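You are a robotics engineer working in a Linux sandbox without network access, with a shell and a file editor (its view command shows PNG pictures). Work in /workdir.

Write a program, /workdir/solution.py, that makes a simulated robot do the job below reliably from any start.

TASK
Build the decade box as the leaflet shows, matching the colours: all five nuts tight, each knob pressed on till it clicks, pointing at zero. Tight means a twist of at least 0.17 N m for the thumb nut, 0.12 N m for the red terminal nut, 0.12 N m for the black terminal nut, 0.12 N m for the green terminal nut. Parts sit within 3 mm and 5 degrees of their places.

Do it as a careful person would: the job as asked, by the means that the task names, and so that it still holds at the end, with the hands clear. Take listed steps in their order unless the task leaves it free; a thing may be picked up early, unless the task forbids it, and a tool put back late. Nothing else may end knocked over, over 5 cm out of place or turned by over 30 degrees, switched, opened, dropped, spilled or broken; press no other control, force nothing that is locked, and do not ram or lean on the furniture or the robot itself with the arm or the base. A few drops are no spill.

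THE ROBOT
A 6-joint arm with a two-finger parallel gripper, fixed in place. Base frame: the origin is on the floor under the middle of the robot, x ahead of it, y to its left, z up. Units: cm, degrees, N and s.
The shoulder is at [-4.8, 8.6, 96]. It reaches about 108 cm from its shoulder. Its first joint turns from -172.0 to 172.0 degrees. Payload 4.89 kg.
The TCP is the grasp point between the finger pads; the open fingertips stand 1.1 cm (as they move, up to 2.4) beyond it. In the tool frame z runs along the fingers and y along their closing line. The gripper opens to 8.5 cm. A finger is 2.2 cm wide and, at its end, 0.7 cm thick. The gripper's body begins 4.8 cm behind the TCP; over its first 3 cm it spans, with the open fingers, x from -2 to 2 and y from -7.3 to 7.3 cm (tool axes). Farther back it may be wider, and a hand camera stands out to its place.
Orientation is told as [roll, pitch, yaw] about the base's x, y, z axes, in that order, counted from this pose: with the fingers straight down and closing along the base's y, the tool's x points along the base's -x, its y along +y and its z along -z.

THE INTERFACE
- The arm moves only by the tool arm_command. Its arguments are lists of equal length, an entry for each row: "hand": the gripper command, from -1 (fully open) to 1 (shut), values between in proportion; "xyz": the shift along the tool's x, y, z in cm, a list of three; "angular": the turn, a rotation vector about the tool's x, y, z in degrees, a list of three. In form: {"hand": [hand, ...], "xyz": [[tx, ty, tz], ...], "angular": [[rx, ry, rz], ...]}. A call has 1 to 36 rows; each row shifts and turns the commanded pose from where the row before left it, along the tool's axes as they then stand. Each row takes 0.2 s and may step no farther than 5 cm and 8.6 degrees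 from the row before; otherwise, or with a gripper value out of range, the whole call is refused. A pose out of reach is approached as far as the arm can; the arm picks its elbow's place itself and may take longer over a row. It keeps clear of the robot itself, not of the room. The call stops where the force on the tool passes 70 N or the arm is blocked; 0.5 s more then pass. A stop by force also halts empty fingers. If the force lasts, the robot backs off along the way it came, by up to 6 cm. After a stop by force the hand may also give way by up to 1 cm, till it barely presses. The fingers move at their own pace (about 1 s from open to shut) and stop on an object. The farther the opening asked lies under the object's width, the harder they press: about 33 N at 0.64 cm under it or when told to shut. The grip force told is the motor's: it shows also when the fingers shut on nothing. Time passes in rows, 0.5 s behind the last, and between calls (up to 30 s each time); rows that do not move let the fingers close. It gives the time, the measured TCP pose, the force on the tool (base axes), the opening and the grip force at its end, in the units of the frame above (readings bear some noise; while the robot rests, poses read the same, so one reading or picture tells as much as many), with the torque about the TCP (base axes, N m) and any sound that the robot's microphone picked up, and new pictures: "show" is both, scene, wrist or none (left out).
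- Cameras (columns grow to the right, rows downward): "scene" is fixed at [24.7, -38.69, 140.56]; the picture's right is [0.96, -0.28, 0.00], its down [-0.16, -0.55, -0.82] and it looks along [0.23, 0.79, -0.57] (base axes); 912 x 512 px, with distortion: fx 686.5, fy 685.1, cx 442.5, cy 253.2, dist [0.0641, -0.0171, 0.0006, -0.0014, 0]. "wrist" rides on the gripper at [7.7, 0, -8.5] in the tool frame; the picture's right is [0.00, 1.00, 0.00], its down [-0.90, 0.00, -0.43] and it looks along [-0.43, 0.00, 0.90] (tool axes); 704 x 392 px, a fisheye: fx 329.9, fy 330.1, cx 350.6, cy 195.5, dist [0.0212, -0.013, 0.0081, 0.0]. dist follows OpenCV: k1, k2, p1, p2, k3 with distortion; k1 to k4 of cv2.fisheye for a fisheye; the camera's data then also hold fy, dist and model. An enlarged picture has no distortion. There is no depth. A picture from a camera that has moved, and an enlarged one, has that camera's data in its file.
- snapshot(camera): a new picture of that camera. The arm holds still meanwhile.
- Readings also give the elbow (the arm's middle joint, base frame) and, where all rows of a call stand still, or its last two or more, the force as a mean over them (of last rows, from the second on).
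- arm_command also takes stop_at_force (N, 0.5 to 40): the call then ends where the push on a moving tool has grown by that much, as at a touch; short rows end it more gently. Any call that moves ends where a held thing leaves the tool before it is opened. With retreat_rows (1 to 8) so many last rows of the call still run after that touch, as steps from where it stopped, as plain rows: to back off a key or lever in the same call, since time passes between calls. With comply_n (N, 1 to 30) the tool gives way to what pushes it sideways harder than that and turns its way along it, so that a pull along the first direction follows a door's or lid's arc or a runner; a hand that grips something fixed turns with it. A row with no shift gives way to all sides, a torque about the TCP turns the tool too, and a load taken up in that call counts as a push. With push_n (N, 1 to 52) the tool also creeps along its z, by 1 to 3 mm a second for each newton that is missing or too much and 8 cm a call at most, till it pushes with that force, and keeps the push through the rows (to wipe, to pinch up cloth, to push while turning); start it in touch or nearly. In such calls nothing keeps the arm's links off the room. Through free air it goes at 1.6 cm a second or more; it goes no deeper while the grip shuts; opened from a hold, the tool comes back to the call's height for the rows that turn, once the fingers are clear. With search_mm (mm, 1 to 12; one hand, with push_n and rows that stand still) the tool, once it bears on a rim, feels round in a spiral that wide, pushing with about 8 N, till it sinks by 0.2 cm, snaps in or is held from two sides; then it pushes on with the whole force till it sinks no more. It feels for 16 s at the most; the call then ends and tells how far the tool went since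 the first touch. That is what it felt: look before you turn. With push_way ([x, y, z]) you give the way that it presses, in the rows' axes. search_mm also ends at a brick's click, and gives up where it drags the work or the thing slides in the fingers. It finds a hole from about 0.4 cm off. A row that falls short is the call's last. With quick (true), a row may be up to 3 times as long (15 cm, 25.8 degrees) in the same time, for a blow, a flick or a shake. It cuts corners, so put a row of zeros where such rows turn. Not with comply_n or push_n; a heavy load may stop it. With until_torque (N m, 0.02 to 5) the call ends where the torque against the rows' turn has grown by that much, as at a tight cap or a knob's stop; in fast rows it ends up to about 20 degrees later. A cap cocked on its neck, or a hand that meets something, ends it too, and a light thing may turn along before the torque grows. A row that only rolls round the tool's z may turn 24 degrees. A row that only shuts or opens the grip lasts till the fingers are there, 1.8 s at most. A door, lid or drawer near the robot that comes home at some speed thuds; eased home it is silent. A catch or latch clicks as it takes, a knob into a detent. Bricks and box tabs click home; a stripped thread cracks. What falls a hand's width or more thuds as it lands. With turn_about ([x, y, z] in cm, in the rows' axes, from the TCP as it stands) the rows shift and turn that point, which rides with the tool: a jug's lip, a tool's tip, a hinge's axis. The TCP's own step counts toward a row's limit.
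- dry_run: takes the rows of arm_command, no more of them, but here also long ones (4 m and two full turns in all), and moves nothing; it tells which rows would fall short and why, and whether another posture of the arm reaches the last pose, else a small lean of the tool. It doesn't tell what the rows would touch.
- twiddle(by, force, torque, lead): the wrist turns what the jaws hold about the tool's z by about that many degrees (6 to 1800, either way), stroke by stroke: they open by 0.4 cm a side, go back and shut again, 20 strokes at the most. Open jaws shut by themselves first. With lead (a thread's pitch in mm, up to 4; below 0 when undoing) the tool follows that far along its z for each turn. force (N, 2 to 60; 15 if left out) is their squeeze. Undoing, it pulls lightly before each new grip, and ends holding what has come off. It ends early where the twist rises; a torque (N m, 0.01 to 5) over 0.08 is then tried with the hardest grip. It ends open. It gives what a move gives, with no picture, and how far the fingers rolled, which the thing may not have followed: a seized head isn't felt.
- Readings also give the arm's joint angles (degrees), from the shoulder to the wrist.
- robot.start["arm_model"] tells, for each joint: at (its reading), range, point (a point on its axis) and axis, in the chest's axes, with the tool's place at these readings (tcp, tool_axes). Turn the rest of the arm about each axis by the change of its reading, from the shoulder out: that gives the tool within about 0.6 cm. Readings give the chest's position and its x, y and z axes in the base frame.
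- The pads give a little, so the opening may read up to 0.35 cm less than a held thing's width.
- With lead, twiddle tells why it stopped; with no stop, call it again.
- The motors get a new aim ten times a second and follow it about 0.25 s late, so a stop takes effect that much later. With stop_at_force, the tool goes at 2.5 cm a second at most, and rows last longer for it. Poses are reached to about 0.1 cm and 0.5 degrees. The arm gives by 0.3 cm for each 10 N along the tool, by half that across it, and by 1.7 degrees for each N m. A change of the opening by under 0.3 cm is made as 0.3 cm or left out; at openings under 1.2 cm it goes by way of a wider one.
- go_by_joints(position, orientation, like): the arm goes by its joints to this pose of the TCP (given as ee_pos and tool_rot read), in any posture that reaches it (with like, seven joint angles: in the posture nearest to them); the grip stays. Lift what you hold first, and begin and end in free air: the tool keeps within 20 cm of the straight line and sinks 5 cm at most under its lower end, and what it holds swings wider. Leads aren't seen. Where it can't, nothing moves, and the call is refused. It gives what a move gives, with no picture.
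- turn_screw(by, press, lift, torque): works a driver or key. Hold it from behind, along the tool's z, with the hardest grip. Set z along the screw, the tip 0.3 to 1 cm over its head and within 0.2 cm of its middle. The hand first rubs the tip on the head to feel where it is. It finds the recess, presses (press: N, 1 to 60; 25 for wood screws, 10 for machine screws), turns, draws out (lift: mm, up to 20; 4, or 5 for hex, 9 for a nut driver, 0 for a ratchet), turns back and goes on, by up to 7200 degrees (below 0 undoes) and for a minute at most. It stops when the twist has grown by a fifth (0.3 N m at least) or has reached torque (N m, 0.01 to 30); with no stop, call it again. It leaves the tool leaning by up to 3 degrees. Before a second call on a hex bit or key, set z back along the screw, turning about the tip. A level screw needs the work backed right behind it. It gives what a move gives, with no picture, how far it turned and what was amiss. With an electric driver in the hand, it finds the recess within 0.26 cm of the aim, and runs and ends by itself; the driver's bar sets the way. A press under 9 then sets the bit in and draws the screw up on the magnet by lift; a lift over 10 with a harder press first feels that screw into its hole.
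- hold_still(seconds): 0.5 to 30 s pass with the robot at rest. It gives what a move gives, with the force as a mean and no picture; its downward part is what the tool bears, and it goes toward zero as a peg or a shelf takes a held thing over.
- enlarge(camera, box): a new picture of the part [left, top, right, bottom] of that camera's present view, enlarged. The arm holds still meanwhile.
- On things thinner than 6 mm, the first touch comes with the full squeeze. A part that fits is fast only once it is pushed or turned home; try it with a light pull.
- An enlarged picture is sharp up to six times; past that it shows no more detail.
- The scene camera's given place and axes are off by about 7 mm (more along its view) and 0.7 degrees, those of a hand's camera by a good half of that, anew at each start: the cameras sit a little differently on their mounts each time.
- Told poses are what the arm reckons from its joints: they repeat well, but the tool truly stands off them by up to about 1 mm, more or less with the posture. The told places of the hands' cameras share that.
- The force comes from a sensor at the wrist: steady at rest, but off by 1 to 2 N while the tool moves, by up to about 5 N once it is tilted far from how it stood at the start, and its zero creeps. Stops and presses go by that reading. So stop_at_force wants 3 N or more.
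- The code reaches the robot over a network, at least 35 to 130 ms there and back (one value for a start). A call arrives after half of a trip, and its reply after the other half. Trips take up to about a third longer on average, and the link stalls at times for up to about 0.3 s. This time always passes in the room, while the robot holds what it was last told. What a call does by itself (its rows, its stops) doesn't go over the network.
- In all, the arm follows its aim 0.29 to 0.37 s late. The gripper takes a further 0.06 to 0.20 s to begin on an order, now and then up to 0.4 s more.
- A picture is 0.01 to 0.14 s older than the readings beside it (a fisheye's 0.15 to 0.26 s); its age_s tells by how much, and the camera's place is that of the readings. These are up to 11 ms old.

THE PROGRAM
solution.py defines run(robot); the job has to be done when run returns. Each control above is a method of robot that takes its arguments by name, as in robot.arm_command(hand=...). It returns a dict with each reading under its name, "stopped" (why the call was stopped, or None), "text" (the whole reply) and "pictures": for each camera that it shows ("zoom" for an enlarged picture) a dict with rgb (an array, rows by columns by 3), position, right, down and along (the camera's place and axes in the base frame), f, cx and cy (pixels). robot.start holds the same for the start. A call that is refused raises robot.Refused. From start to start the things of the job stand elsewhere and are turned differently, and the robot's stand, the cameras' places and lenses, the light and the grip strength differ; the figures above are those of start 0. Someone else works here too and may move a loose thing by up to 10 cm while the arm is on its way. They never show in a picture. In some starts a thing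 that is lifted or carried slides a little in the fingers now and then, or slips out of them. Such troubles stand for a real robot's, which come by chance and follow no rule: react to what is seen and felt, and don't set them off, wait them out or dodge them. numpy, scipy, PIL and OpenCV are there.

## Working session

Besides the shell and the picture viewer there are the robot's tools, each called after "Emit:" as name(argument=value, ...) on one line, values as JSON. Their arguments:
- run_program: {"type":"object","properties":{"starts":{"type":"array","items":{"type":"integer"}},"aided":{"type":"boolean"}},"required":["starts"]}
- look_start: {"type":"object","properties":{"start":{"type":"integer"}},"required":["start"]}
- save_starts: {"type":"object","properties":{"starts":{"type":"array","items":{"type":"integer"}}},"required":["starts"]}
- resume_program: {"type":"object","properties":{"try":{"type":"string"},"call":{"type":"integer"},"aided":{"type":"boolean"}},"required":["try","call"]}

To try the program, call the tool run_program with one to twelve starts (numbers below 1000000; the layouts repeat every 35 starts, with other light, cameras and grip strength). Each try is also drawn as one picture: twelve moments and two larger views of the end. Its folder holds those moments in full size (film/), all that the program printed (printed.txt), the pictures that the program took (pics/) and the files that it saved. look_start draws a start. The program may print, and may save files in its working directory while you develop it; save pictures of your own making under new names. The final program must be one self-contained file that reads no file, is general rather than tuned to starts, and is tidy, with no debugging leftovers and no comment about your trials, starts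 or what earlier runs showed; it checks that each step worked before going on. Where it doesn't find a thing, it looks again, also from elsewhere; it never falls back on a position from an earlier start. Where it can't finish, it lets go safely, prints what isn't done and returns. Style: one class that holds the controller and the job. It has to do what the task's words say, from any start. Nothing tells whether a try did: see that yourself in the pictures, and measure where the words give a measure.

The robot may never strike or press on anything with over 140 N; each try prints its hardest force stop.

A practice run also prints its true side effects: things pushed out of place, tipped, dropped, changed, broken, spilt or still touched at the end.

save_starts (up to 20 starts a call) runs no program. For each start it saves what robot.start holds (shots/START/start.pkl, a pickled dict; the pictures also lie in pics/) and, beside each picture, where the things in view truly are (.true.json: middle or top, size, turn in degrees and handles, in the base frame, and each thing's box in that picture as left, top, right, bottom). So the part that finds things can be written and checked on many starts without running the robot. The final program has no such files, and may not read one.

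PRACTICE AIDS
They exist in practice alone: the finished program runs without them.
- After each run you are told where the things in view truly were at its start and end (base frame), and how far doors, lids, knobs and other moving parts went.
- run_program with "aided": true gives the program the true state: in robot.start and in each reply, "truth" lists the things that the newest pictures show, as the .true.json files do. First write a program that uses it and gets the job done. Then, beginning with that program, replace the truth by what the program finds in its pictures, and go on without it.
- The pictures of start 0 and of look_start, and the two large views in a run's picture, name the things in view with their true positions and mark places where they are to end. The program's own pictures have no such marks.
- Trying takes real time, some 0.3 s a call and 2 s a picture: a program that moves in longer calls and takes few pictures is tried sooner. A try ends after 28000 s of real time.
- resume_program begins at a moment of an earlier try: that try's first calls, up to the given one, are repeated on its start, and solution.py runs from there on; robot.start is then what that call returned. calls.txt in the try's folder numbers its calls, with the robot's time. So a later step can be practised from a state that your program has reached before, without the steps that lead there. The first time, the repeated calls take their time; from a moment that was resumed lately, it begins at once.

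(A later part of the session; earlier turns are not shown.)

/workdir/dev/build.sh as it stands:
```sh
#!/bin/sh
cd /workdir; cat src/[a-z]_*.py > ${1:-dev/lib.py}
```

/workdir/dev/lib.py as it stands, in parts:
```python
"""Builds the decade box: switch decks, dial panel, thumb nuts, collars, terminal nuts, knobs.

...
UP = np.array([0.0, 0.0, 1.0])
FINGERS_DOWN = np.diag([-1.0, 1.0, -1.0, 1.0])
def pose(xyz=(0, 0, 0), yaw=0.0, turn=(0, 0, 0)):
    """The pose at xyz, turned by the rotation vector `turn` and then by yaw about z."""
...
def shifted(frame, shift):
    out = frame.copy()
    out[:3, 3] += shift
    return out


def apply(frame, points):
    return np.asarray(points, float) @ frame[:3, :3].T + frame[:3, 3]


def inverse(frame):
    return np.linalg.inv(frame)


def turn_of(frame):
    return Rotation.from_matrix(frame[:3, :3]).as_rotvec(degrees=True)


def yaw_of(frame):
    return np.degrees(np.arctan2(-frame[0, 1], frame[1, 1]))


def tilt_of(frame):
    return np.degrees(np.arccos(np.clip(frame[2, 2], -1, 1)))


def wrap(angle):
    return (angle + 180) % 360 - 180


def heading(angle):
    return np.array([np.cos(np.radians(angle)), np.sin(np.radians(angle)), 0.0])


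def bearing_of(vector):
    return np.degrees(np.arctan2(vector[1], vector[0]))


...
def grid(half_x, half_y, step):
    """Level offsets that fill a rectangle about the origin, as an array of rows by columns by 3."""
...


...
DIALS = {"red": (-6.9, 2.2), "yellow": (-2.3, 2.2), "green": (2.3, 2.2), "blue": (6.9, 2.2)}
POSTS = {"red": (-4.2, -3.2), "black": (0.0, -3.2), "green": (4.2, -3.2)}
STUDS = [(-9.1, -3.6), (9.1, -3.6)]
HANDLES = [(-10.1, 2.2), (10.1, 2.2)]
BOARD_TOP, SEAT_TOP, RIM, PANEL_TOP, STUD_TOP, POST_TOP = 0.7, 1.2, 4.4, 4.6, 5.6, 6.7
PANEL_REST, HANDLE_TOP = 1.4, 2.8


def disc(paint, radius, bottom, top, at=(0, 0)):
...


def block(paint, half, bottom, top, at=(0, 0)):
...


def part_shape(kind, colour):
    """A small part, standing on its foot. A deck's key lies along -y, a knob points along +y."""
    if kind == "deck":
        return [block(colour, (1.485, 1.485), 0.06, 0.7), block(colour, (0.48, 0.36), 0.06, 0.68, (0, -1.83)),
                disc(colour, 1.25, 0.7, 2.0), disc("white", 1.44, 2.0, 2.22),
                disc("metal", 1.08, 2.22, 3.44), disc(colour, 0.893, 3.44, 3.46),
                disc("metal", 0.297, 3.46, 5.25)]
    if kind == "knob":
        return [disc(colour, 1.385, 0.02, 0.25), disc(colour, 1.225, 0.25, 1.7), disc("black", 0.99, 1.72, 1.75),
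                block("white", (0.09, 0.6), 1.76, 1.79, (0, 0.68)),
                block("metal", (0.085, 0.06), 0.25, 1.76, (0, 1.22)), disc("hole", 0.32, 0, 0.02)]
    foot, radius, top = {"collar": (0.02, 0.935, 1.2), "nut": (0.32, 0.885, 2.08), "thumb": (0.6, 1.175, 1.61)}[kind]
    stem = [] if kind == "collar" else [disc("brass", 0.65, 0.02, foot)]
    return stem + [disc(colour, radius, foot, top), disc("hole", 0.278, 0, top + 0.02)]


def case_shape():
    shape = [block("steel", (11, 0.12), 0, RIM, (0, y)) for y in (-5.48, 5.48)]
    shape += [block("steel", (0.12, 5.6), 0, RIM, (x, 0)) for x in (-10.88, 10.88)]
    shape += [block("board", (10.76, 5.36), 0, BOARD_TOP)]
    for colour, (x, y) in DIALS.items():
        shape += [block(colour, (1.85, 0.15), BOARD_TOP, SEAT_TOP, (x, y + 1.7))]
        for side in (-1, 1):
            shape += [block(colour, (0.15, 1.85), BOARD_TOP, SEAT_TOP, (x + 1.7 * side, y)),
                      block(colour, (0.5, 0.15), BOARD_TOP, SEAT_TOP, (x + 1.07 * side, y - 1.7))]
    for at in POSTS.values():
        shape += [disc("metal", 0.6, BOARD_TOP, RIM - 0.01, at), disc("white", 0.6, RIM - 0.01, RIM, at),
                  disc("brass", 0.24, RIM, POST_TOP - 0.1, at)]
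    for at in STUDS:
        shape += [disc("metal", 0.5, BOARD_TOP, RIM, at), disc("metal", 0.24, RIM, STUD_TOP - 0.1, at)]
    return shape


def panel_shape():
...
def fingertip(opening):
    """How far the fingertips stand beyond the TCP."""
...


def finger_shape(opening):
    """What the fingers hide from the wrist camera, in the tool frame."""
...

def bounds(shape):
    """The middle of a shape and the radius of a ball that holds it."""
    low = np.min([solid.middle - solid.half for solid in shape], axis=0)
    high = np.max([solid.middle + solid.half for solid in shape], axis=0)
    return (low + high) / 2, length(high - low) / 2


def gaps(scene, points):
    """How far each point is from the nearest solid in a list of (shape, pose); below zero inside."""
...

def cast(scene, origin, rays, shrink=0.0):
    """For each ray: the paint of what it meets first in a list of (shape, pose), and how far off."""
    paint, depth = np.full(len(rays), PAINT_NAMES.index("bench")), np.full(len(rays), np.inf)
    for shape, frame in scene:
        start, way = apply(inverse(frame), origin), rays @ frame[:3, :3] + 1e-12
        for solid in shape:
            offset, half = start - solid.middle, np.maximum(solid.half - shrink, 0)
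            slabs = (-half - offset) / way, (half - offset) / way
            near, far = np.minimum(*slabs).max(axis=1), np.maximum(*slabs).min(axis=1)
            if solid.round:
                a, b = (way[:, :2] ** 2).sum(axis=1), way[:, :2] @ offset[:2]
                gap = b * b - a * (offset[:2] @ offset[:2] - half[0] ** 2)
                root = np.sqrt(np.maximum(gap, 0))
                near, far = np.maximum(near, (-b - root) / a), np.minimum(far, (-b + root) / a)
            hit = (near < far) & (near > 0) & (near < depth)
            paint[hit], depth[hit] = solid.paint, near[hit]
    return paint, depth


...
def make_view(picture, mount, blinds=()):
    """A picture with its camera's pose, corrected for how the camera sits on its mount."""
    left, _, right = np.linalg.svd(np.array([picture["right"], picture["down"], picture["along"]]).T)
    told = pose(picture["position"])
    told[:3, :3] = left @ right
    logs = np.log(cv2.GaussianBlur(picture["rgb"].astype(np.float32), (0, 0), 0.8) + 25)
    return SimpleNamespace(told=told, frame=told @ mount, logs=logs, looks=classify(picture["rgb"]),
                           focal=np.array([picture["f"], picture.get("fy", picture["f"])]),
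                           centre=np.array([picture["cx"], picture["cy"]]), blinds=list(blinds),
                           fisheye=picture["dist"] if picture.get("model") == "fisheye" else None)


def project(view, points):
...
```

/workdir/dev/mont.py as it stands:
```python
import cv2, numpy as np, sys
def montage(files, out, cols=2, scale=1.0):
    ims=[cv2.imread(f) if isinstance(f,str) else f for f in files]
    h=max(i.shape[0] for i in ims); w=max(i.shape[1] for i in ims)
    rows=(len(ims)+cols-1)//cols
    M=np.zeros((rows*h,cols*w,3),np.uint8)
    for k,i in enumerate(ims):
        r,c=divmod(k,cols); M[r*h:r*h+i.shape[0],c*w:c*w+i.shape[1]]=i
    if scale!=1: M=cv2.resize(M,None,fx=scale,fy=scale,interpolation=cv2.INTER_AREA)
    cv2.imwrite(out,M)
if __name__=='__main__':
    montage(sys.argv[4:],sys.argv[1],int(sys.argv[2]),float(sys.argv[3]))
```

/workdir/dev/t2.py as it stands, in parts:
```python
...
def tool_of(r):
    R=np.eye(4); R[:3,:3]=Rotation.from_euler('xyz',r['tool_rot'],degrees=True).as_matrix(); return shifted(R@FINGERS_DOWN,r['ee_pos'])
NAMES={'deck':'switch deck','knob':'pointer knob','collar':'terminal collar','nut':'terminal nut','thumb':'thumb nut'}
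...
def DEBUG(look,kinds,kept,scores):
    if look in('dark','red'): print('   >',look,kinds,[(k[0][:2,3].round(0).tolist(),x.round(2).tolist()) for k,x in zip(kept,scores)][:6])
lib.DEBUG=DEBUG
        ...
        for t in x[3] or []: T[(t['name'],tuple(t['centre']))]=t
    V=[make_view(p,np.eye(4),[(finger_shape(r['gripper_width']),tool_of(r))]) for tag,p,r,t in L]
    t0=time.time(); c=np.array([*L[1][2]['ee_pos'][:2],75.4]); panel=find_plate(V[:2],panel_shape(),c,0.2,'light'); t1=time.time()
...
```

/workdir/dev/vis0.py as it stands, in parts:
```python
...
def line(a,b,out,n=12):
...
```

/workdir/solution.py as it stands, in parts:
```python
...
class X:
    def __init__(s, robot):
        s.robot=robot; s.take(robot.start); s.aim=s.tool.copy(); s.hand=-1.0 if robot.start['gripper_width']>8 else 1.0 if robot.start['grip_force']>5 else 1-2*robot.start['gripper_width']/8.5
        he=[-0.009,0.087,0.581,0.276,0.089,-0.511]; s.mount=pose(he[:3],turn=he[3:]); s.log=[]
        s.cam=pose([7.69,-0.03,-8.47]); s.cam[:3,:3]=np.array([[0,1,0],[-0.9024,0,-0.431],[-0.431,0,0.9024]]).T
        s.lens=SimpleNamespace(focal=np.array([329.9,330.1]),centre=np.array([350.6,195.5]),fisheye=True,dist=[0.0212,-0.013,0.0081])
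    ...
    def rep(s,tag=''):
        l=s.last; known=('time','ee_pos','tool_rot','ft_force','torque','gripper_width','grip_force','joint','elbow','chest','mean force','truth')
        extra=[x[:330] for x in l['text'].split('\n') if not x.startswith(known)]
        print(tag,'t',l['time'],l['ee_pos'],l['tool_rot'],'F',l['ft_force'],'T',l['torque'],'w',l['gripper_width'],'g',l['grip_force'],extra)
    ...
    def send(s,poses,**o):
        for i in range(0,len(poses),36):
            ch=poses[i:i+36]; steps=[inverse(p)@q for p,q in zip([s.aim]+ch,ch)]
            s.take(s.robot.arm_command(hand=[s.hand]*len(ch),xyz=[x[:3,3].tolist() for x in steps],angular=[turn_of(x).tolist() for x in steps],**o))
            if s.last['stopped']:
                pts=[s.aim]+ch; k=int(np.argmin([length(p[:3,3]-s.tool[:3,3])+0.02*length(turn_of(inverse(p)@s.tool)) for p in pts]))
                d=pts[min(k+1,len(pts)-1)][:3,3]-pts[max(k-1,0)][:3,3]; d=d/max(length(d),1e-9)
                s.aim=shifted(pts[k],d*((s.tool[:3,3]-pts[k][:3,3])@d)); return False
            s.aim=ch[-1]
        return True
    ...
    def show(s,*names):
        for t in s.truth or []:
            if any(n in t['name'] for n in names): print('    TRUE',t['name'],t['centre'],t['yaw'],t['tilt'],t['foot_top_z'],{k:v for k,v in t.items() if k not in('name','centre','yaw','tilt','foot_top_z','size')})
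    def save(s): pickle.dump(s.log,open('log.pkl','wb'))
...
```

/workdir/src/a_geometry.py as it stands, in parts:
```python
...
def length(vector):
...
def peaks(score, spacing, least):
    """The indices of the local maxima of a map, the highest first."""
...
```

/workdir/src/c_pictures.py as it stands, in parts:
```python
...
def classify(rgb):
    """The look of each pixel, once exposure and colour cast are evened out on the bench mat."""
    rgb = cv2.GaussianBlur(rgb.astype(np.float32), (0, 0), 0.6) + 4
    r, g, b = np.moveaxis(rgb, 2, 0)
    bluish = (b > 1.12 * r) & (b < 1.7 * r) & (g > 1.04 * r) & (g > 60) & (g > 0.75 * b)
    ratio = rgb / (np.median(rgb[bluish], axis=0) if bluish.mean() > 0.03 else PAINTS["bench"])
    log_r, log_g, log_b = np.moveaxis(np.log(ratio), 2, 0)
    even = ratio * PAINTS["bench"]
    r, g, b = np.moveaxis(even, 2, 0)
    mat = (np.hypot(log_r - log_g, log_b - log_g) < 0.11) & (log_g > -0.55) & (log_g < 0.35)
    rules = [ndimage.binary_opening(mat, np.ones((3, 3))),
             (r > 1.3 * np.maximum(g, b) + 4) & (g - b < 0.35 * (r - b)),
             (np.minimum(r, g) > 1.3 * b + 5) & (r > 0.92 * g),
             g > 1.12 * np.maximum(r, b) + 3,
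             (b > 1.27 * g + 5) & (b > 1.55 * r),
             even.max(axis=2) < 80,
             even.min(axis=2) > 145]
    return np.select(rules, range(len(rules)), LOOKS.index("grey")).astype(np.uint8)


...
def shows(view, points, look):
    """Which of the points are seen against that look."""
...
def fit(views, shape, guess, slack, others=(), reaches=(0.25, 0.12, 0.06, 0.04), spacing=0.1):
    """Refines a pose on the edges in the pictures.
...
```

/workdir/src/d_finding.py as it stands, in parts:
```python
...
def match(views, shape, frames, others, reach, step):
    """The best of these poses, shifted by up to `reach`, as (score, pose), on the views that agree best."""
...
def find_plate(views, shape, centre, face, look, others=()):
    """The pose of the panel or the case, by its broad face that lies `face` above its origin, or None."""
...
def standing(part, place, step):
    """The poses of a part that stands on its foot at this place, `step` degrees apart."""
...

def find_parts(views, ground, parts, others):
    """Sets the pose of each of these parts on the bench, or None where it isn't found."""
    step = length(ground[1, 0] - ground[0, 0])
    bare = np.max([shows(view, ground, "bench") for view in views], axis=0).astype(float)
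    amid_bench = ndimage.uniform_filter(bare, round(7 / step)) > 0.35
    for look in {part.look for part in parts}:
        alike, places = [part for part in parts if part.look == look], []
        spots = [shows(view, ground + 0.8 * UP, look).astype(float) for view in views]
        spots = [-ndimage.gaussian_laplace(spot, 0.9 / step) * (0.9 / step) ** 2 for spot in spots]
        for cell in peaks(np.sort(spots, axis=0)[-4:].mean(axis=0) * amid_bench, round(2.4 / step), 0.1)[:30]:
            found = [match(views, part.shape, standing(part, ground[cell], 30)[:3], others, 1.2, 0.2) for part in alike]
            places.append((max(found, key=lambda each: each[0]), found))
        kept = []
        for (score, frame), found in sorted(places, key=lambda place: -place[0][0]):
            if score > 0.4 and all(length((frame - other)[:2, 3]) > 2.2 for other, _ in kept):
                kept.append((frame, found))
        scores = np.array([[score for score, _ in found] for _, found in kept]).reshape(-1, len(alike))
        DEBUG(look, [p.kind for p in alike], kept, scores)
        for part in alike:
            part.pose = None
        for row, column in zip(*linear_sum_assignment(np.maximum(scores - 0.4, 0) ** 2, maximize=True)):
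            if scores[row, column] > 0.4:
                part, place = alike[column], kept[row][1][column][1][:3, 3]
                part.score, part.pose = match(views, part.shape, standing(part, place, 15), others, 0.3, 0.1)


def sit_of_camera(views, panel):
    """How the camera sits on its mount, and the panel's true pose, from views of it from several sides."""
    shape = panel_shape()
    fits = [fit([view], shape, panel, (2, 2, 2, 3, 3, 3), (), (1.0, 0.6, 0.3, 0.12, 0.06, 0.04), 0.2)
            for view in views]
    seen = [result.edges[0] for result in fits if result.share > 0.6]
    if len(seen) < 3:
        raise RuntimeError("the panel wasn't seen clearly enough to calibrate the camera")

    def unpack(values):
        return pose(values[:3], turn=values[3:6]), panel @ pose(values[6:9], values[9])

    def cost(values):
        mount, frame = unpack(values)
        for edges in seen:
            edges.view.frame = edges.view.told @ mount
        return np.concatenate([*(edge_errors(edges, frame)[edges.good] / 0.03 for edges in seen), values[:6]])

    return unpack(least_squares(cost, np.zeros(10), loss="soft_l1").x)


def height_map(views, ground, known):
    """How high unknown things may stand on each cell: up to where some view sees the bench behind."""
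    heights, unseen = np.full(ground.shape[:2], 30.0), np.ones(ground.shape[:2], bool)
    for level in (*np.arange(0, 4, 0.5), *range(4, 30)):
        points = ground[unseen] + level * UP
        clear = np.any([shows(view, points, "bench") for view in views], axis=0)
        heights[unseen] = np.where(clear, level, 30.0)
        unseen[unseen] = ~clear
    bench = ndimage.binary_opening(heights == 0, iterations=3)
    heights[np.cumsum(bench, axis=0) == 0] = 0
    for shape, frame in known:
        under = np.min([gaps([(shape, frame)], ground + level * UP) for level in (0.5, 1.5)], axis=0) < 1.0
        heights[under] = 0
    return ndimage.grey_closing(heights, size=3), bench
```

```bash
cd /workdir; python3 - <<'EOF'
s=open('/workdir/src/d_finding.py').read()
old=s[s.index("def find_parts"):s.index("def sit_of_camera")]
new='''def identify(views, part, place, others):
    """How well the part, standing near this place, explains the views: (score up to 1, pose)."""
    score, frame = match(views, part.shape, standing(part, place, 30)[:3], others, 1.2, 0.2)
    if score < 0.42:
        return 0.0, frame
    score, frame = match(views, part.shape, standing(part, frame[:3, 3], 15), others, 0.2, 0.1)
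    result = fit(views, part.shape, frame, (0.5, 0.5, 0, 0, 0, 8 * part.keyed), others, (0.3, 0.2), 0.25)
    return (score + result.share) / 2, result.pose


def find_parts(views, ground, parts, others):
    """Sets the pose of each of these parts on the bench, or None where it isn't found."""
    step = length(ground[1, 0] - ground[0, 0])
    bare = np.max([shows(view, ground, "bench") for view in views], axis=0).astype(float)
    in_the_open = (ndimage.uniform_filter(bare, round(7 / step)) > 0.35) & (gaps(others, ground + UP) > 0.8)
    for look in {part.look for part in parts}:
        alike, places = [part for part in parts if part.look == look], []
        spots = [shows(view, ground + 0.8 * UP, look).astype(float) for view in views]
        spots = [-ndimage.gaussian_laplace(spot, 0.9 / step) * (0.9 / step) ** 2 for spot in spots]
        votes = np.sort(spots, axis=0)[-4:].mean(axis=0) * in_the_open
        for cell in peaks(votes, round(3 / step), 0.1)[:20]:
            if all(length(ground[cell] - frame[:3, 3]) > 2.2 for found in places for score, frame in found if score):
                places.append([identify(views, part, ground[cell], others) for part in alike])
        scores = np.array([[score for score, _ in found] for found in places]).reshape(-1, len(alike))
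        DEBUG(look, [p.kind for p in alike], places, scores)
        for part in alike:
            part.pose = None
        for row, column in zip(*linear_sum_assignment(np.maximum(scores - 0.45, 0), maximize=True)):
            if scores[row, column] > 0.45:
                alike[column].score, alike[column].pose = places[row][column]


'''
s=s.replace(old,new)
open('/workdir/src/d_finding.py','w').write(s)
s=open('/workdir/src/c_pictures.py').read()
s=s.replace("(log_g > -0.55)","(log_g > -0.45)").replace("even.max(axis=2) < 80","even.max(axis=2) < 90")
open('/workdir/src/c_pictures.py','w').write(s)
s=open('/workdir/dev/t2.py').read()
s=s.replace("if look in('dark','red'): print('   >',look,kinds,[(k[0][:2,3].round(0).tolist(),x.round(2).tolist()) for k,x in zip(kept,scores)][:6])","print('   >',look,len(kept),[(k[0][1][:2,3].astype(int).tolist(),(x*100).astype(int).tolist()) for k,x in zip(kept,scores) if x.max()>0.4])")
open('/workdir/dev/t2.py','w').write(s)
EOF
dev/build.sh; python3 dev/t2.py runs/016_start* | grep -o -E "MISSING.*|(collar|nut) black[^;]*;|parts.*|   >.*"
```

```text
   > yellow 18 [([82, 8], [0, 60, 60, 43]), ([69, 19], [0, 63, 63, 0]), ([81, 59], [32, 0, 0, 61]), ([49, 59], [64, 0, 0, 0])]
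   > green 13 [([74, 18], [0, 81, 49, 0]), ([68, 6], [0, 60, 76, 0]), ([81, 52], [68, 0, 0, 0]), ([65, 86], [0, 46, 39, 0]), ([55, 61], [31, 0, 0, 65]), ([65, 90], [0, 44, 38, 0])]
   > red 11 [([73, 12], [0, 65, 50, 0]), ([55, 17], [0, 56, 66, 0]), ([65, 56], [32, 0, 0, 65]), ([64, 75], [0, 40, 38, 0]), ([64, 80], [0, 42, 39, 0]), ([52, 53], [67, 0, 0, 0])]
   > blue 13 [([68, 61], [32, 69]), ([72, 53], [69, 34])]
   > dark 20 [([79, 15], [65, 75]), ([49, 12], [73, 43]), ([74, 65], [41, 37]), ([69, -20], [41, 35]), ([73, 25], [44, 44])]
parts 12.518628358840942
collar black 0.74 [-0.11  0.  ] ;
nut black 0.75 [-0.11 -0.11] ;
   > yellow 19 [([73, 9], [0, 52, 52, 48]), ([80, 29], [0, 47, 47, 0]), ([83, 51], [37, 0, 0, 57]), ([46, 51], [56, 0, 0, 0])]
   > green 7 [([77, 53], [0, 59, 47, 0]), ([57, 14], [0, 52, 69, 0]), ([61, 60], [28, 37, 38, 59]), ([59, 85], [0, 45, 35, 0]), ([60, 90], [0, 44, 36, 0]), ([59, 20], [60, 0, 0, 0])]
   > red 10 [([78, 13], [0, 51, 52, 0]), ([49, 11], [0, 45, 59, 0]), ([63, 55], [32, 0, 0, 56]), ([46, 59], [55, 0, 0, 0])]
   > blue 15 [([70, 58], [33, 60]), ([57, 51], [53, 0])]
   > dark 19 [([66, 15], [58, 69]), ([73, 26], [-29, 45]), ([69, 91], [35, 40])]
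parts 13.922797918319702
MISSING collar black
nut black 0.70 [-0.09 -0.35] ;
   > yellow 20 [([75, 36], [0, 64, 64, 30]), ([63, 39], [0, 62, 62, 41]), ([75, 67], [38, 0, 0, 56]), ([54, 91], [0, 41, 41, 0]), ([38, 68], [65, 0, 0, 0])]
   > green 13 [([53, 22], [0, 78, 52, 0]), ([51, 36], [0, 54, 82, 0]), ([54, 80], [32, 38, 42, 67]), ([68, 79], [66, 43, 0, 0]), ([55, 106], [0, 47, 40, 0]), ([55, 110], [0, 45, 39, 0])]
   > red 15 [([59, 37], [0, 64, 49, 0]), ([46, 38], [0, 52, 72, 0]), ([51, 75], [35, 0, 0, 61]), ([55, 96], [0, 41, 41, 0]), ([54, 100], [0, 41, 39, 0]), ([45, 79], [71, 33, 0, 0])]
   > blue 13 [([61, 72], [34, 66]), ([38, 57], [70, 0])]
   > dark 20 [([62, 32], [57, 75]), ([39, 39], [80, 47]), ([65, 85], [40, 39]), ([65, 45], [49, 41])]
parts 15.176979064941406
collar black 0.81 [ 0.01 -0.07] ;
nut black 0.76 [-0.06 -0.13] ;
   > yellow 17 [([69, 34], [0, 65, 65, 0]), ([82, 41], [0, 60, 60, 47]), ([71, 70], [35, 0, 0, 64]), ([54, 68], [67, 0, 0, 0])]
   > green 14 [([80, 21], [0, 72, 52, 0]), ([54, 30], [0, 54, 80, 0]), ([80, 75], [63, 39, 0, 36]), ([60, 101], [0, 46, 37, 0]), ([43, 73], [30, 0, 0, 67]), ([60, 105], [0, 45, 38, 0])]
   > red 15 [([60, 29], [0, 66, 52, 0]), ([50, 31], [0, 55, 71, 0]), ([61, 74], [34, 0, 0, 62]), ([59, 95], [0, 44, 40, 0]), ([60, 91], [0, 41, 39, 0]), ([79, 66], [62, 32, 0, 0])]
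   > blue 12 [([67, 82], [0, 59]), ([53, 75], [69, 36])]
   > dark 20 [([75, 25], [75, 55]), ([64, 38], [63, 76]), ([64, -6], [42, 40]), ([72, 42], [-28, 67])]
parts 13.986262083053589
collar black 0.76 [-0.08 -0.19] ;
nut black 0.76 [-0.12 -0.21] ;
```

```bash
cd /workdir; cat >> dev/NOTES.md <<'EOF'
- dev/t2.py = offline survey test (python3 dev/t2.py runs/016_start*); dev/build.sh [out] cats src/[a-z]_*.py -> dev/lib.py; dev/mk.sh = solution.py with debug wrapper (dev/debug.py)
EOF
python3 - <<'EOF'
s=open('/workdir/src/d_finding.py').read()
s=s.replace('''    in_the_open = (ndimage.uniform_filter(bare, round(7 / step)) > 0.35) & (gaps(others, ground + UP) > 0.8)
''','''    close, around = (ndimage.uniform_filter(bare, round(size / step)) for size in (1.5, 7))
    in_the_open = (close < 0.75) & (around > 0.35) & (gaps(others, ground + UP) > 0.8)
''')
s=s.replace('''        DEBUG(look, [p.kind for p in alike], places, scores)
        for part in alike:
            part.pose = None
''','''        for column, part in enumerate(alike):
            part.pose = None
            for row, found in enumerate(places):
                scores[row, column] -= 0.1 * sum(length(found[column][1][:3, 3] - at) < 1 for at in part.not_at)
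''').replace("np.maximum(scores - 0.45, 0)","np.maximum(scores - 0.4, 0)").replace("scores[row, column] > 0.45","scores[row, column] > 0.4")
s=s.replace("alike[column].score, alike[column].pose = places[row][column]","alike[column].pose = places[row][column][1]")
s=s[:s.index("def height_map")]+'''def map_obstacles(views, ground, known):
    """A map of the things that have no model: they may reach up to where some view sees the bench behind.

    Gives the distance from them for each cell at each level, and the cells that are bare bench.
    """
    step = length(ground[1, 0] - ground[0, 0])
    levels = np.arange(0, 20, step)
    heights, unseen = np.zeros(ground.shape[:2]), np.ones(ground.shape[:2], bool)
    for level in levels:
        unseen[unseen] = ~np.any([shows(view, ground[unseen] + level * UP, "bench") for view in views], axis=0)
        heights[unseen] = level + step
    bare = ndimage.binary_opening(heights == 0, iterations=3)
    before_the_bench = np.cumsum(bare, axis=0) == 0
    modelled = np.minimum(gaps(known, ground + 0.5 * UP), gaps(known, ground + 1.5 * UP)) < 1.0
    heights[before_the_bench | modelled] = 0
    solid = ndimage.grey_closing(heights, size=3)[..., None] > levels
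    return step * (ndimage.distance_transform_edt(~solid) - ndimage.distance_transform_edt(solid) - 0.5 * ~solid), bare


'''
open('/workdir/src/d_finding.py','w').write(s)

s=open('/workdir/src/b_models.py').read()
s=s.replace('''BOARD_TOP, SEAT_TOP, RIM, PANEL_TOP, STUD_TOP, POST_TOP = 0.7, 1.2, 4.4, 4.6, 5.6, 6.7
PANEL_REST, HANDLE_TOP = 1.4, 2.8
''','''BOARD_TOP, SEAT_TOP, RIM, PANEL_TOP, STUD_TOP, SHAFT_TOP, POST_TOP = 0.7, 1.2, 4.4, 4.6, 5.6, 6.0, 6.7
PANEL_REST, HANDLE_TOP, PITCH = 1.4, 2.8, 0.08

# For each kind: its width in the grip, the fingertips' height over its foot, and the height of its foot
# in the case where it meets its pin or seat, where it stops when lowered lightly, and where it is home.
KINDS = {"deck": dict(width=2.18, grip=2.4, meets=SEAT_TOP, stops=BOARD_TOP, home=BOARD_TOP),
         "panel": dict(width=0.6, grip=0.45, meets=POST_TOP, stops=RIM, home=RIM),
         "thumb nut": dict(width=2.38, grip=0.65, meets=STUD_TOP, stops=5.1, home=PANEL_TOP, tight=0.17),
         "collar": dict(width=1.87, grip=0.3, meets=POST_TOP, stops=PANEL_TOP, home=PANEL_TOP),
         "terminal nut": dict(width=1.79, grip=0.7, meets=POST_TOP, stops=6.3, home=5.8, tight=0.12),
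         "knob": dict(width=2.5, grip=0.5, meets=SHAFT_TOP, stops=4.88, home=4.78)}
''')
s=s.replace('''    """A small part, standing on its foot. A deck's key lies along -y, a knob points along +y."""
''','''    """A part that stands on its foot. A deck's key lies along -y, a knob points along +y."""
    if kind == "panel":
        return panel_shape()
''')
s=s.replace('''{"collar": (0.02, 0.935, 1.2), "nut": (0.32, 0.885, 2.08), "thumb": (0.6, 1.175, 1.61)}[kind]''','''{"collar": (0.02, 0.935, 1.2), "terminal nut": (0.32, 0.885, 2.08),
                         "thumb nut": (0.6, 1.175, 1.61)}[kind]''')
s=s.replace('''def case_shape():''','''def make_part(kind, colour, seat):
    """A part of the job; `seat` is its place in the case's frame."""
    return SimpleNamespace(kind=kind, name=f"{colour} {kind}", seat=seat, shape=part_shape(kind, colour),
                           look={"brass": "yellow", "black": "dark"}.get(colour, colour),
                           keyed=kind in ("deck", "panel", "knob"), pose=None, not_at=[],
                           placed=False, done=False, **KINDS[kind])


def list_parts():
    """The parts in the leaflet's order."""
    return [*(make_part("deck", colour, at) for colour, at in DIALS.items()),
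            make_part("panel", "white", (0, 0)),
            *(make_part("thumb nut", "brass", at) for at in STUDS),
            *(make_part(kind, colour, at) for kind in ("collar", "terminal nut") for colour, at in POSTS.items()),
            *(make_part("knob", colour, at) for colour, at in DIALS.items())]


def case_shape():''')
old=s[s.index("def bounds"):s.index("def cast")]
s=s.replace(old,'''def hand_points(opening):
    """Points that fill the hand and its camera, in the tool frame."""
    tip, face = fingertip(opening), opening / 2
    solids = [block("hand", (2, 6.5), -10, tip - 6), disc("hand", 3.9, -28, -7),
              block("hand", (2, 1.4), -11, -6.8, (7.9, 0)), block("hand", (1.5, 1.5), -13, -9, (-4.5, 0))]
    for side in (-1, 1):
        solids += [block("hand", (1.1, 0.375), tip - 3.8, tip, (0, side * (face + 0.375))),
                   block("hand", (0.8, 0.3), tip - 3.8, tip - 0.7, (0, side * (face + 1.05))),
                   block("hand", (1.9, 1.65), tip - 6, tip - 3.9, (0, side * (face + 1.65)))]
    return fill(solids)


def fill(shape):
    """A few points in each solid of a shape, its corners or rim among them."""
    points = []
    for solid in shape:
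        axes = [np.linspace(-1, 1, 2 + int(np.sqrt(4 * half))) for half in solid.half]
        unit = np.stack(np.meshgrid(*axes), axis=-1).reshape(-1, 3)
        if solid.round:
            unit[:, :2] /= np.maximum(length(unit[:, :2]), 1)[:, None]
        points.append(solid.middle + unit * solid.half)
    return np.concatenate(points)


def bounds(shape):
    """The middle of a shape and the radius of a ball that holds it."""
    low = np.min([solid.middle - solid.half for solid in shape], axis=0)
    high = np.max([solid.middle + solid.half for solid in shape], axis=0)
    return (low + high) / 2, length(high - low) / 2


def gaps(scene, points, most=3.0):
    """How far each point is from the nearest solid in a list of (shape, pose); below zero inside."""
    gap = np.full(points.shape[:-1], most)
    for shape, frame in scene:
        middle, radius = bounds(shape)
        near = length(points - apply(frame, middle)) < radius + most
        local, least = apply(inverse(frame), points[near]), gap[near]
        for solid in shape if near.any() else []:
            beyond = abs(local - solid.middle) - solid.half
            if solid.round:
                beyond[:, 0], beyond[:, 1] = length((local - solid.middle)[:, :2]) - solid.half[0], -np.inf
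            least = np.minimum(least, length(np.maximum(beyond, 0)) + np.minimum(beyond.max(axis=1), 0))
        gap[near] = least
    return gap


''')
open('/workdir/src/b_models.py','w').write(s)
EOF
cat > src/e_builder.py <<'EOF'
# ---------------------------------------------------------------- the robot and the job

BENCH_GUESS = 74.0          # only for the first look; the bench's height is then measured
MOST_STRETCH = 81.3         # from the shoulder to the wrist
MOST_ROLL = 162.0
CARRY_HEIGHT = 8.2          # of the lowest point of the hand or its load, over the bench
NUDGES = [(0, 0), (0.12, 0), (-0.12, 0), (0, 0.12), (0, -0.12)]


class DecadeBoxBuilder:
    def __init__(self, robot):
        self.robot = robot
        self.note(robot.start)
        self.aim, self.hand = self.tool.copy(), 8.5
        self.shoulder = np.add(robot.start["chest position"], robot.start["arm_model"]["point"][0])
        self.lens = make_view(robot.start["pictures"]["wrist"], np.eye(4))
        self.camera, self.mount = inverse(self.tool) @ self.lens.told, np.eye(4)
        self.parts = list_parts()
        self.panel = next(part for part in self.parts if part.kind == "panel")
        self.bench, self.case, self.rest, self.site = BENCH_GUESS, None, None, None
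        self.ground = self.distances = self.bare = None
        self.load = self.held = None            # the part in the fingers, and its pose in the tool frame
        self.play = np.eye(4)                   # the case's pose as seen from the panel that lies on it

    # ------------------------------------------------------------ moving

    def note(self, reply):
        self.reply, self.opening = reply, reply["gripper_width"]
        turn = Rotation.from_euler("xyz", reply["tool_rot"], degrees=True).as_rotvec(degrees=True)
        self.tool = pose(reply["ee_pos"], turn=turn) @ FINGERS_DOWN

    def posture(self, tool):
        """For a pose of the tool: how far the arm is stretched, its first joint and its last joint."""
        wrist = tool[:3, 3] - 24.2 * tool[:3, 2] - self.shoulder
        pan = bearing_of(wrist) - np.degrees(np.arcsin(min(1, 13.4 / length(wrist[:2]))))
        link = np.cross(heading(pan + 90), tool[:3, 2])
        link /= length(link)
        return SimpleNamespace(stretch=length(wrist + 10 * link - 13.4 * heading(pan + 90)), pan=pan,
                               roll=-bearing_of(link @ tool[:3, :3]))

    def reaches(self, tool, spare=0.0):
        posture = self.posture(tool)
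        return posture.stretch < MOST_STRETCH - spare and abs(posture.roll) < MOST_ROLL

    def drawn_in(self, tool):
        """The pose, drawn towards the robot as far as it takes to reach it."""
        while self.posture(tool).stretch > MOST_STRETCH and length((tool[:3, 3] - self.shoulder)[:2]) > 30:
            tool = shifted(tool, -0.1 * heading(bearing_of(tool[:3, 3] - self.shoulder)))
        return tool

    def path(self, start, goal, step=4.5, pivot=(0, 0, 0)):
        """Rows that take the tool's point `pivot` along a line, rolling the way that the last joint allows."""
        a, b = start @ pose(pivot), goal @ pose(pivot)
        swing = np.cross(a[:3, 2], b[:3, 2])
        swing *= np.degrees(np.arctan2(length(swing), a[:3, 2] @ b[:3, 2])) / max(length(swing), 1e-9)
        before, after = self.posture(start), self.posture(goal)
        twist = after.roll - before.roll - wrap(after.pan - before.pan)
        twist += wrap(yaw_of(inverse(pose(turn=swing) @ a) @ b) - twist)
        count = int(max(length(b[:3, 3] - a[:3, 3]) / step, length(swing) / 5, 0 if not any(pivot) else abs(twist) / 6)) + 1
        spin = twist - np.clip(twist, -6.5 * count, 6.5 * count)
        shares = [(i / count, float(i > count // 2)) for i in range(1, count + 1)]
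        spins = int(np.ceil(abs(spin) / 22))
        shares[count // 2:count // 2] = [(count // 2 / count, i / spins) for i in range(1, spins + 1)]
        rows = []
        for along, spun in shares:
            row = pose(turn=swing * along) @ a @ pose(yaw=(twist - spin) * along + spin * spun)
            row[:3, 3] = a[:3, 3] + along * (b[:3, 3] - a[:3, 3])
            rows.append(row @ inverse(pose(pivot)))
        return rows

    def send(self, rows, hands=None, **options):
        """Runs the rows, which are poses of the tool. Tells whether a touch or a twist ended them early."""
        hands = [float(1 - opening / 4.25) for opening in hands or [self.hand] * len(rows)]
        for first in range(0, len(rows), 36):
            batch, last = rows[first:first + 36], first + 36 >= len(rows)
            steps = [inverse(a) @ b for a, b in zip([self.aim, *batch], batch)]
            self.note(self.robot.arm_command(
                hand=hands[first:first + 36], xyz=[step[:3, 3].round(5).tolist() for step in steps],
                angular=[turn_of(step).round(5).tolist() for step in steps],
                **{name: value for name, value in options.items() if last or name != "show"}))
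            stopped = self.reply["stopped"] or ""
            if "on the row's line" in stopped and length(batch[-1][:3, 3] - self.aim[:3, 3]) > 0.01:
                way = batch[-1][:3, 3] - self.aim[:3, 3]
                self.aim = shifted(batch[-1], way * ((self.tool - batch[-1])[:3, 3] @ way) / (way @ way))
            else:
                self.aim = self.tool.copy() if stopped else batch[-1]
            if self.load and self.opening < self.load.width / 3:
                lost, self.load = self.load, None
                raise RuntimeError(f"the {lost.name} slipped out of the fingers")
            if stopped and "asked" not in stopped:
                raise RuntimeError(f"the arm stopped {stopped}")
            if stopped:
                return True
        return False

    def move(self, goal, step=4.5, still=0, **options):
        return self.send(self.path(self.aim, goal, step) + [goal] * still, **options)

    def grip(self, opening):
        self.hand = opening
        self.send([self.aim])

    def trim(self, share):
        """Takes part of the miss between the aim and the measured pose as the aim's own error."""
        miss = inverse(self.aim) @ self.tool
        self.aim = self.aim @ pose(share * miss[:3, 3], turn=share * turn_of(miss))

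    def settle(self, goal):
        """Brings the held part to rest as near to its place at this tool pose as the joints allow."""
        for _ in range(4):
            above = shifted(goal, 0.3 * UP)
            self.send(self.path(self.aim, above, 1.5) + [above] + self.path(above, goal, 0.11))
            miss = inverse(goal @ self.held) @ self.tool @ self.held
            if length(miss[:2, 3]) < 0.04 and abs(miss[2, 3]) < 0.1 and length(turn_of(miss)) < 0.4:
                return
            self.trim(0.6)

    def body(self):
        """Points that fill the hand and its load, in the tool frame."""
        load = [apply(self.held, fill(self.load.shape))] if self.load else []
        return np.concatenate([hand_points(max(self.opening, self.hand)), *load])

    def raised(self, tool, height=CARRY_HEIGHT):
        """The pose, lifted until the hand and its load are at least this high over the bench."""
        lowest = apply(tool, self.body())[:, 2].min()
        return self.drawn_in(shifted(tool, max(0, self.bench + height - lowest) * UP))

    def travel(self, goal, **options):
        """Goes up, across at the lowest height that is clear of everything, and down to the goal."""
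        pivot = tuple(self.held[:3, 3]) if self.load is self.panel else (0, 0, 0)
        body = self.body()
        for height in (CARRY_HEIGHT, 10.5, 13, 16):
            start, end = self.raised(self.aim, height), self.raised(goal, height)
            across = self.path(start, end, 3 if self.load else 4.5, pivot)
            points = np.concatenate([apply(row, body) for row in self.path(start, end, 1.5, pivot)])
            if self.room(points[points[:, 2] < self.bench + 15], self.load).min(initial=9) > 0.7:
                break
        self.send(self.path(self.aim, start, 2) + [start] + across + self.path(end, goal, 2) + [goal], **options)
        self.trim(0.3)

    # ------------------------------------------------------------ what stands where

    def place_of(self, part, height):
        return self.case @ pose([*part.seat, height])

    def scene(self, but=None):
        """The things that have a model, as (shape, pose)."""
        things = [(case_shape(), self.case)] if self.case is not None else []
        if self.panel.placed:
            things = [([block("steel", (11, 5.6), 0, RIM)], self.case),
                      ([block("brass", (7, 4.5), 0, PANEL_REST)], self.rest)]
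        for part in self.parts:
            if part is not but and part.placed:
                things.append((part.shape, self.place_of(part, part.home)))
            elif part is not but and part.pose is not None:
                things.append((part.shape, part.pose))
        return things

    def room(self, points, but=None):
        """How far each point is from the nearest thing, the bench apart."""
        gap = gaps(self.scene(but), points)
        if self.distances is not None:
            step = length(self.ground[1, 0] - self.ground[0, 0])
            cells = apply(inverse(self.site), points) / step + [*(np.array(self.bare.shape) - 1) / 2, 0]
            mapped = ndimage.map_coordinates(self.distances, np.moveaxis(cells, -1, 0), order=1, mode="nearest")
            gap = np.minimum(gap, np.where(cells[..., 2] < self.distances.shape[2], mapped, np.inf))
        return gap

    def crowding(self, tool, opening, but):
        """What it costs to put the hand there: nothing with room to spare, 1 or more where it would touch."""
        points = apply(tool, hand_points(opening))
        squeeze = np.maximum(1.2 - self.room(points, but), 0)
        on_the_bench = (points[:, 2] < self.bench + 0.1) | ((points[:, 2] < self.bench + 1.5) & (
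            length(points - tool[:3, 3]) > 5))
        return squeeze.max() ** 3 + 3 * (squeeze ** 2).mean() + 100 * on_the_bench.any()

    # ------------------------------------------------------------ looking

    def view_of(self, picture):
        return make_view(picture, self.mount, [(finger_shape(self.opening), self.tool)])

    def look_from(self, place, yaw):
        """A whole wrist picture from high over this place."""
        tool = self.drawn_in(pose([*place[:2], self.bench + 30], yaw) @ FINGERS_DOWN)
        self.hand = 8.5
        self.travel(tool, show="wrist")
        return self.view_of(self.reply["pictures"]["wrist"])

    def zoom(self, points):
        """An enlarged wrist picture that holds these points."""
        self.lens.frame = self.tool @ self.camera @ self.mount
        pixels, size = project(self.lens, points), np.array(self.lens.looks.shape[::-1])
        low, high = np.clip(pixels.min(axis=0), 0, size - 30), np.clip(pixels.max(axis=0), 30, size)
        reply = self.robot.enlarge(camera="wrist", box=[int(value) for value in (*low, *high)])
        return self.view_of(reply["pictures"]["zoom"])

    def zoom_on(self, shape, frame, margin):
        points = fill(shape)
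        return self.zoom(apply(frame, points[:, None] + margin * np.r_[np.eye(3), -np.eye(3)]).reshape(-1, 3))

    def find_panel(self):
        """Looks where the scene camera points, then further round the robot, until the panel is seen."""
        camera = self.robot.start["pictures"]["scene"]
        eye, along = np.array(camera["position"]), np.array(camera["along"])
        spot = eye + along * (self.bench - eye[2]) / along[2] - self.shoulder
        for change in (0, 25, -25, 50, -50, 75, -75):
            way = bearing_of(spot) + change
            place = self.shoulder + np.clip(length(spot[:2]) - 12, 45, 75) * heading(way)
            view = self.look_from(place, way)
            level = np.array([*place[:2], self.bench + PANEL_REST])
            self.panel.pose = find_plate([view], self.panel.shape, level, 0.2, "light")
            if self.panel.pose is not None:
                return
        raise RuntimeError("the dial panel wasn't found")

    def calibrate(self):
        """Measures the camera's mount and the bench's height on the panel, from four sides."""
        middle, views = self.panel.pose[:3, 3], []
        for swing, tilt, distance in ((0, 0, 38), (-100, -15, 27), (0, 20, 23), (100, -15, 27)):
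            tool = pose(yaw=bearing_of(middle - self.shoulder) + swing, turn=(0, tilt, 0)) @ FINGERS_DOWN
            camera = tool @ self.camera @ pose(turn=(14, 0, 0))
            self.travel(self.drawn_in(shifted(tool, middle - distance * camera[:3, 2] - camera[:3, 3])))
            views.append(self.zoom_on(self.panel.shape[:1], self.panel.pose, 1.5))
        self.mount, self.panel.pose = sit_of_camera(views, self.panel.pose)
        self.bench = self.panel.pose[2, 3] - PANEL_REST
        outward = yaw_of(self.panel.pose) + 90
        outward += 180 * (abs(wrap(outward - bearing_of(middle - self.shoulder))) > 90)
        self.site = pose([*self.panel.pose[:2, 3], self.bench], outward) @ pose([12, 0, 0])
        self.ground = apply(self.site, grid(42, 58, 0.5))

    def survey(self, wide=False):
        """Looks over the bench from six places: finds the case, the panel and the loose parts, maps the rest."""
        stations = [(-17, 24), (4, 24), (4, 0), (4, -24), (-17, -24), (-17, 0)]
        if wide:
            stations = [(-24, 36), (-6, 40), (8, 14), (8, -14), (-6, -40), (-24, -36), (-24, -12), (-24, 12)]
        views = [self.look_from(apply(self.site, [x, y, 0]), yaw_of(self.site)) for x, y in stations]
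        level = self.site[:3, 3]
        panel = find_plate(views, self.panel.shape, level + UP * (RIM if self.panel.placed else PANEL_REST), 0.2, "light")
        case = panel if self.panel.placed else find_plate(views, case_shape(), level, BOARD_TOP, "green")
        if panel is None or case is None:
            raise RuntimeError("the case or the panel wasn't found")
        self.case = pose([*case[:2, 3], self.bench], yaw_of(case))
        if not self.panel.placed:
            self.panel.pose = pose([*panel[:2, 3], self.bench + PANEL_REST], yaw_of(panel))
        plates = [([block("steel", (11, 5.6), 0, RIM)], self.case), (self.panel.shape[:1], panel)]
        loose = [part for part in self.parts if not part.placed and part is not self.panel]
        find_parts(views, self.ground, loose, plates)
        self.distances, self.bare = map_obstacles(views, self.ground, [*plates, *self.scene()])

    def measure_case(self):
        """Measures the case afresh from where the hand is: by its inside, or by the panel and the posts."""
        load = [(self.load.shape, self.tool @ self.held)] if self.load else []
        on_top = self.panel.placed
        others = load + [(part.shape, self.place_of(part, part.home)) for part in self.parts
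                         if part.placed and part is not self.panel and (part.kind == "deck") != on_top]
        lid = pose([0, 0, RIM])
        shape, guess = (self.panel.shape, self.case @ inverse(self.play) @ lid) if on_top else (case_shape(), self.case)
        view = self.zoom_on([block("steel", (10, 5), 0 if not on_top else RIM, RIM)], self.case, 0.5)
        result = fit([view], shape, guess, (1, 1, 0, 0, 0, 3), others, (0.6, 0.3, 0.12, 0.06, 0.04), 0.2)
        if result.share < 0.5:
            raise RuntimeError("the case isn't where it was")
        self.case = result.pose
        if on_top:
            box = result.pose @ inverse(lid)
            bare = [part.seat for part in self.parts if part.kind == "terminal nut" and not part.placed]
            posts = [disc("brass", 0.24, 5.8, POST_TOP - 0.1, at) for at in bare]
            if posts:
                found = fit([self.zoom_on(posts, box, 1)], posts, box, (0.2, 0.2, 0, 0, 0, 0),
                            [(shape, result.pose), *others], (0.15, 0.08, 0.04), 0.05)
                if found.share > 0.5 and length((found.pose - box)[:3, 3]) < 0.2:
                    self.play = inverse(box) @ found.pose
            self.case = box @ self.play

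    def measure_loose(self, part):
        """Measures a loose part from close by, with the hand over it."""
        others = self.scene(part)
        view = self.zoom_on(part.shape, part.pose, 1.2)
        guess = part.pose
        if part is not self.panel:
            guess = match([view], part.shape, standing(part, guess[:3, 3], 10), others, 0.8, 0.1)[1]
        result = fit([view], part.shape, guess, (1, 1, 0, 0, 0, 8 * part.keyed), others, (0.4, 0.2, 0.1, 0.05, 0.04),
                     0.2 if part is self.panel else 0.1)
        if result.share < 0.55:
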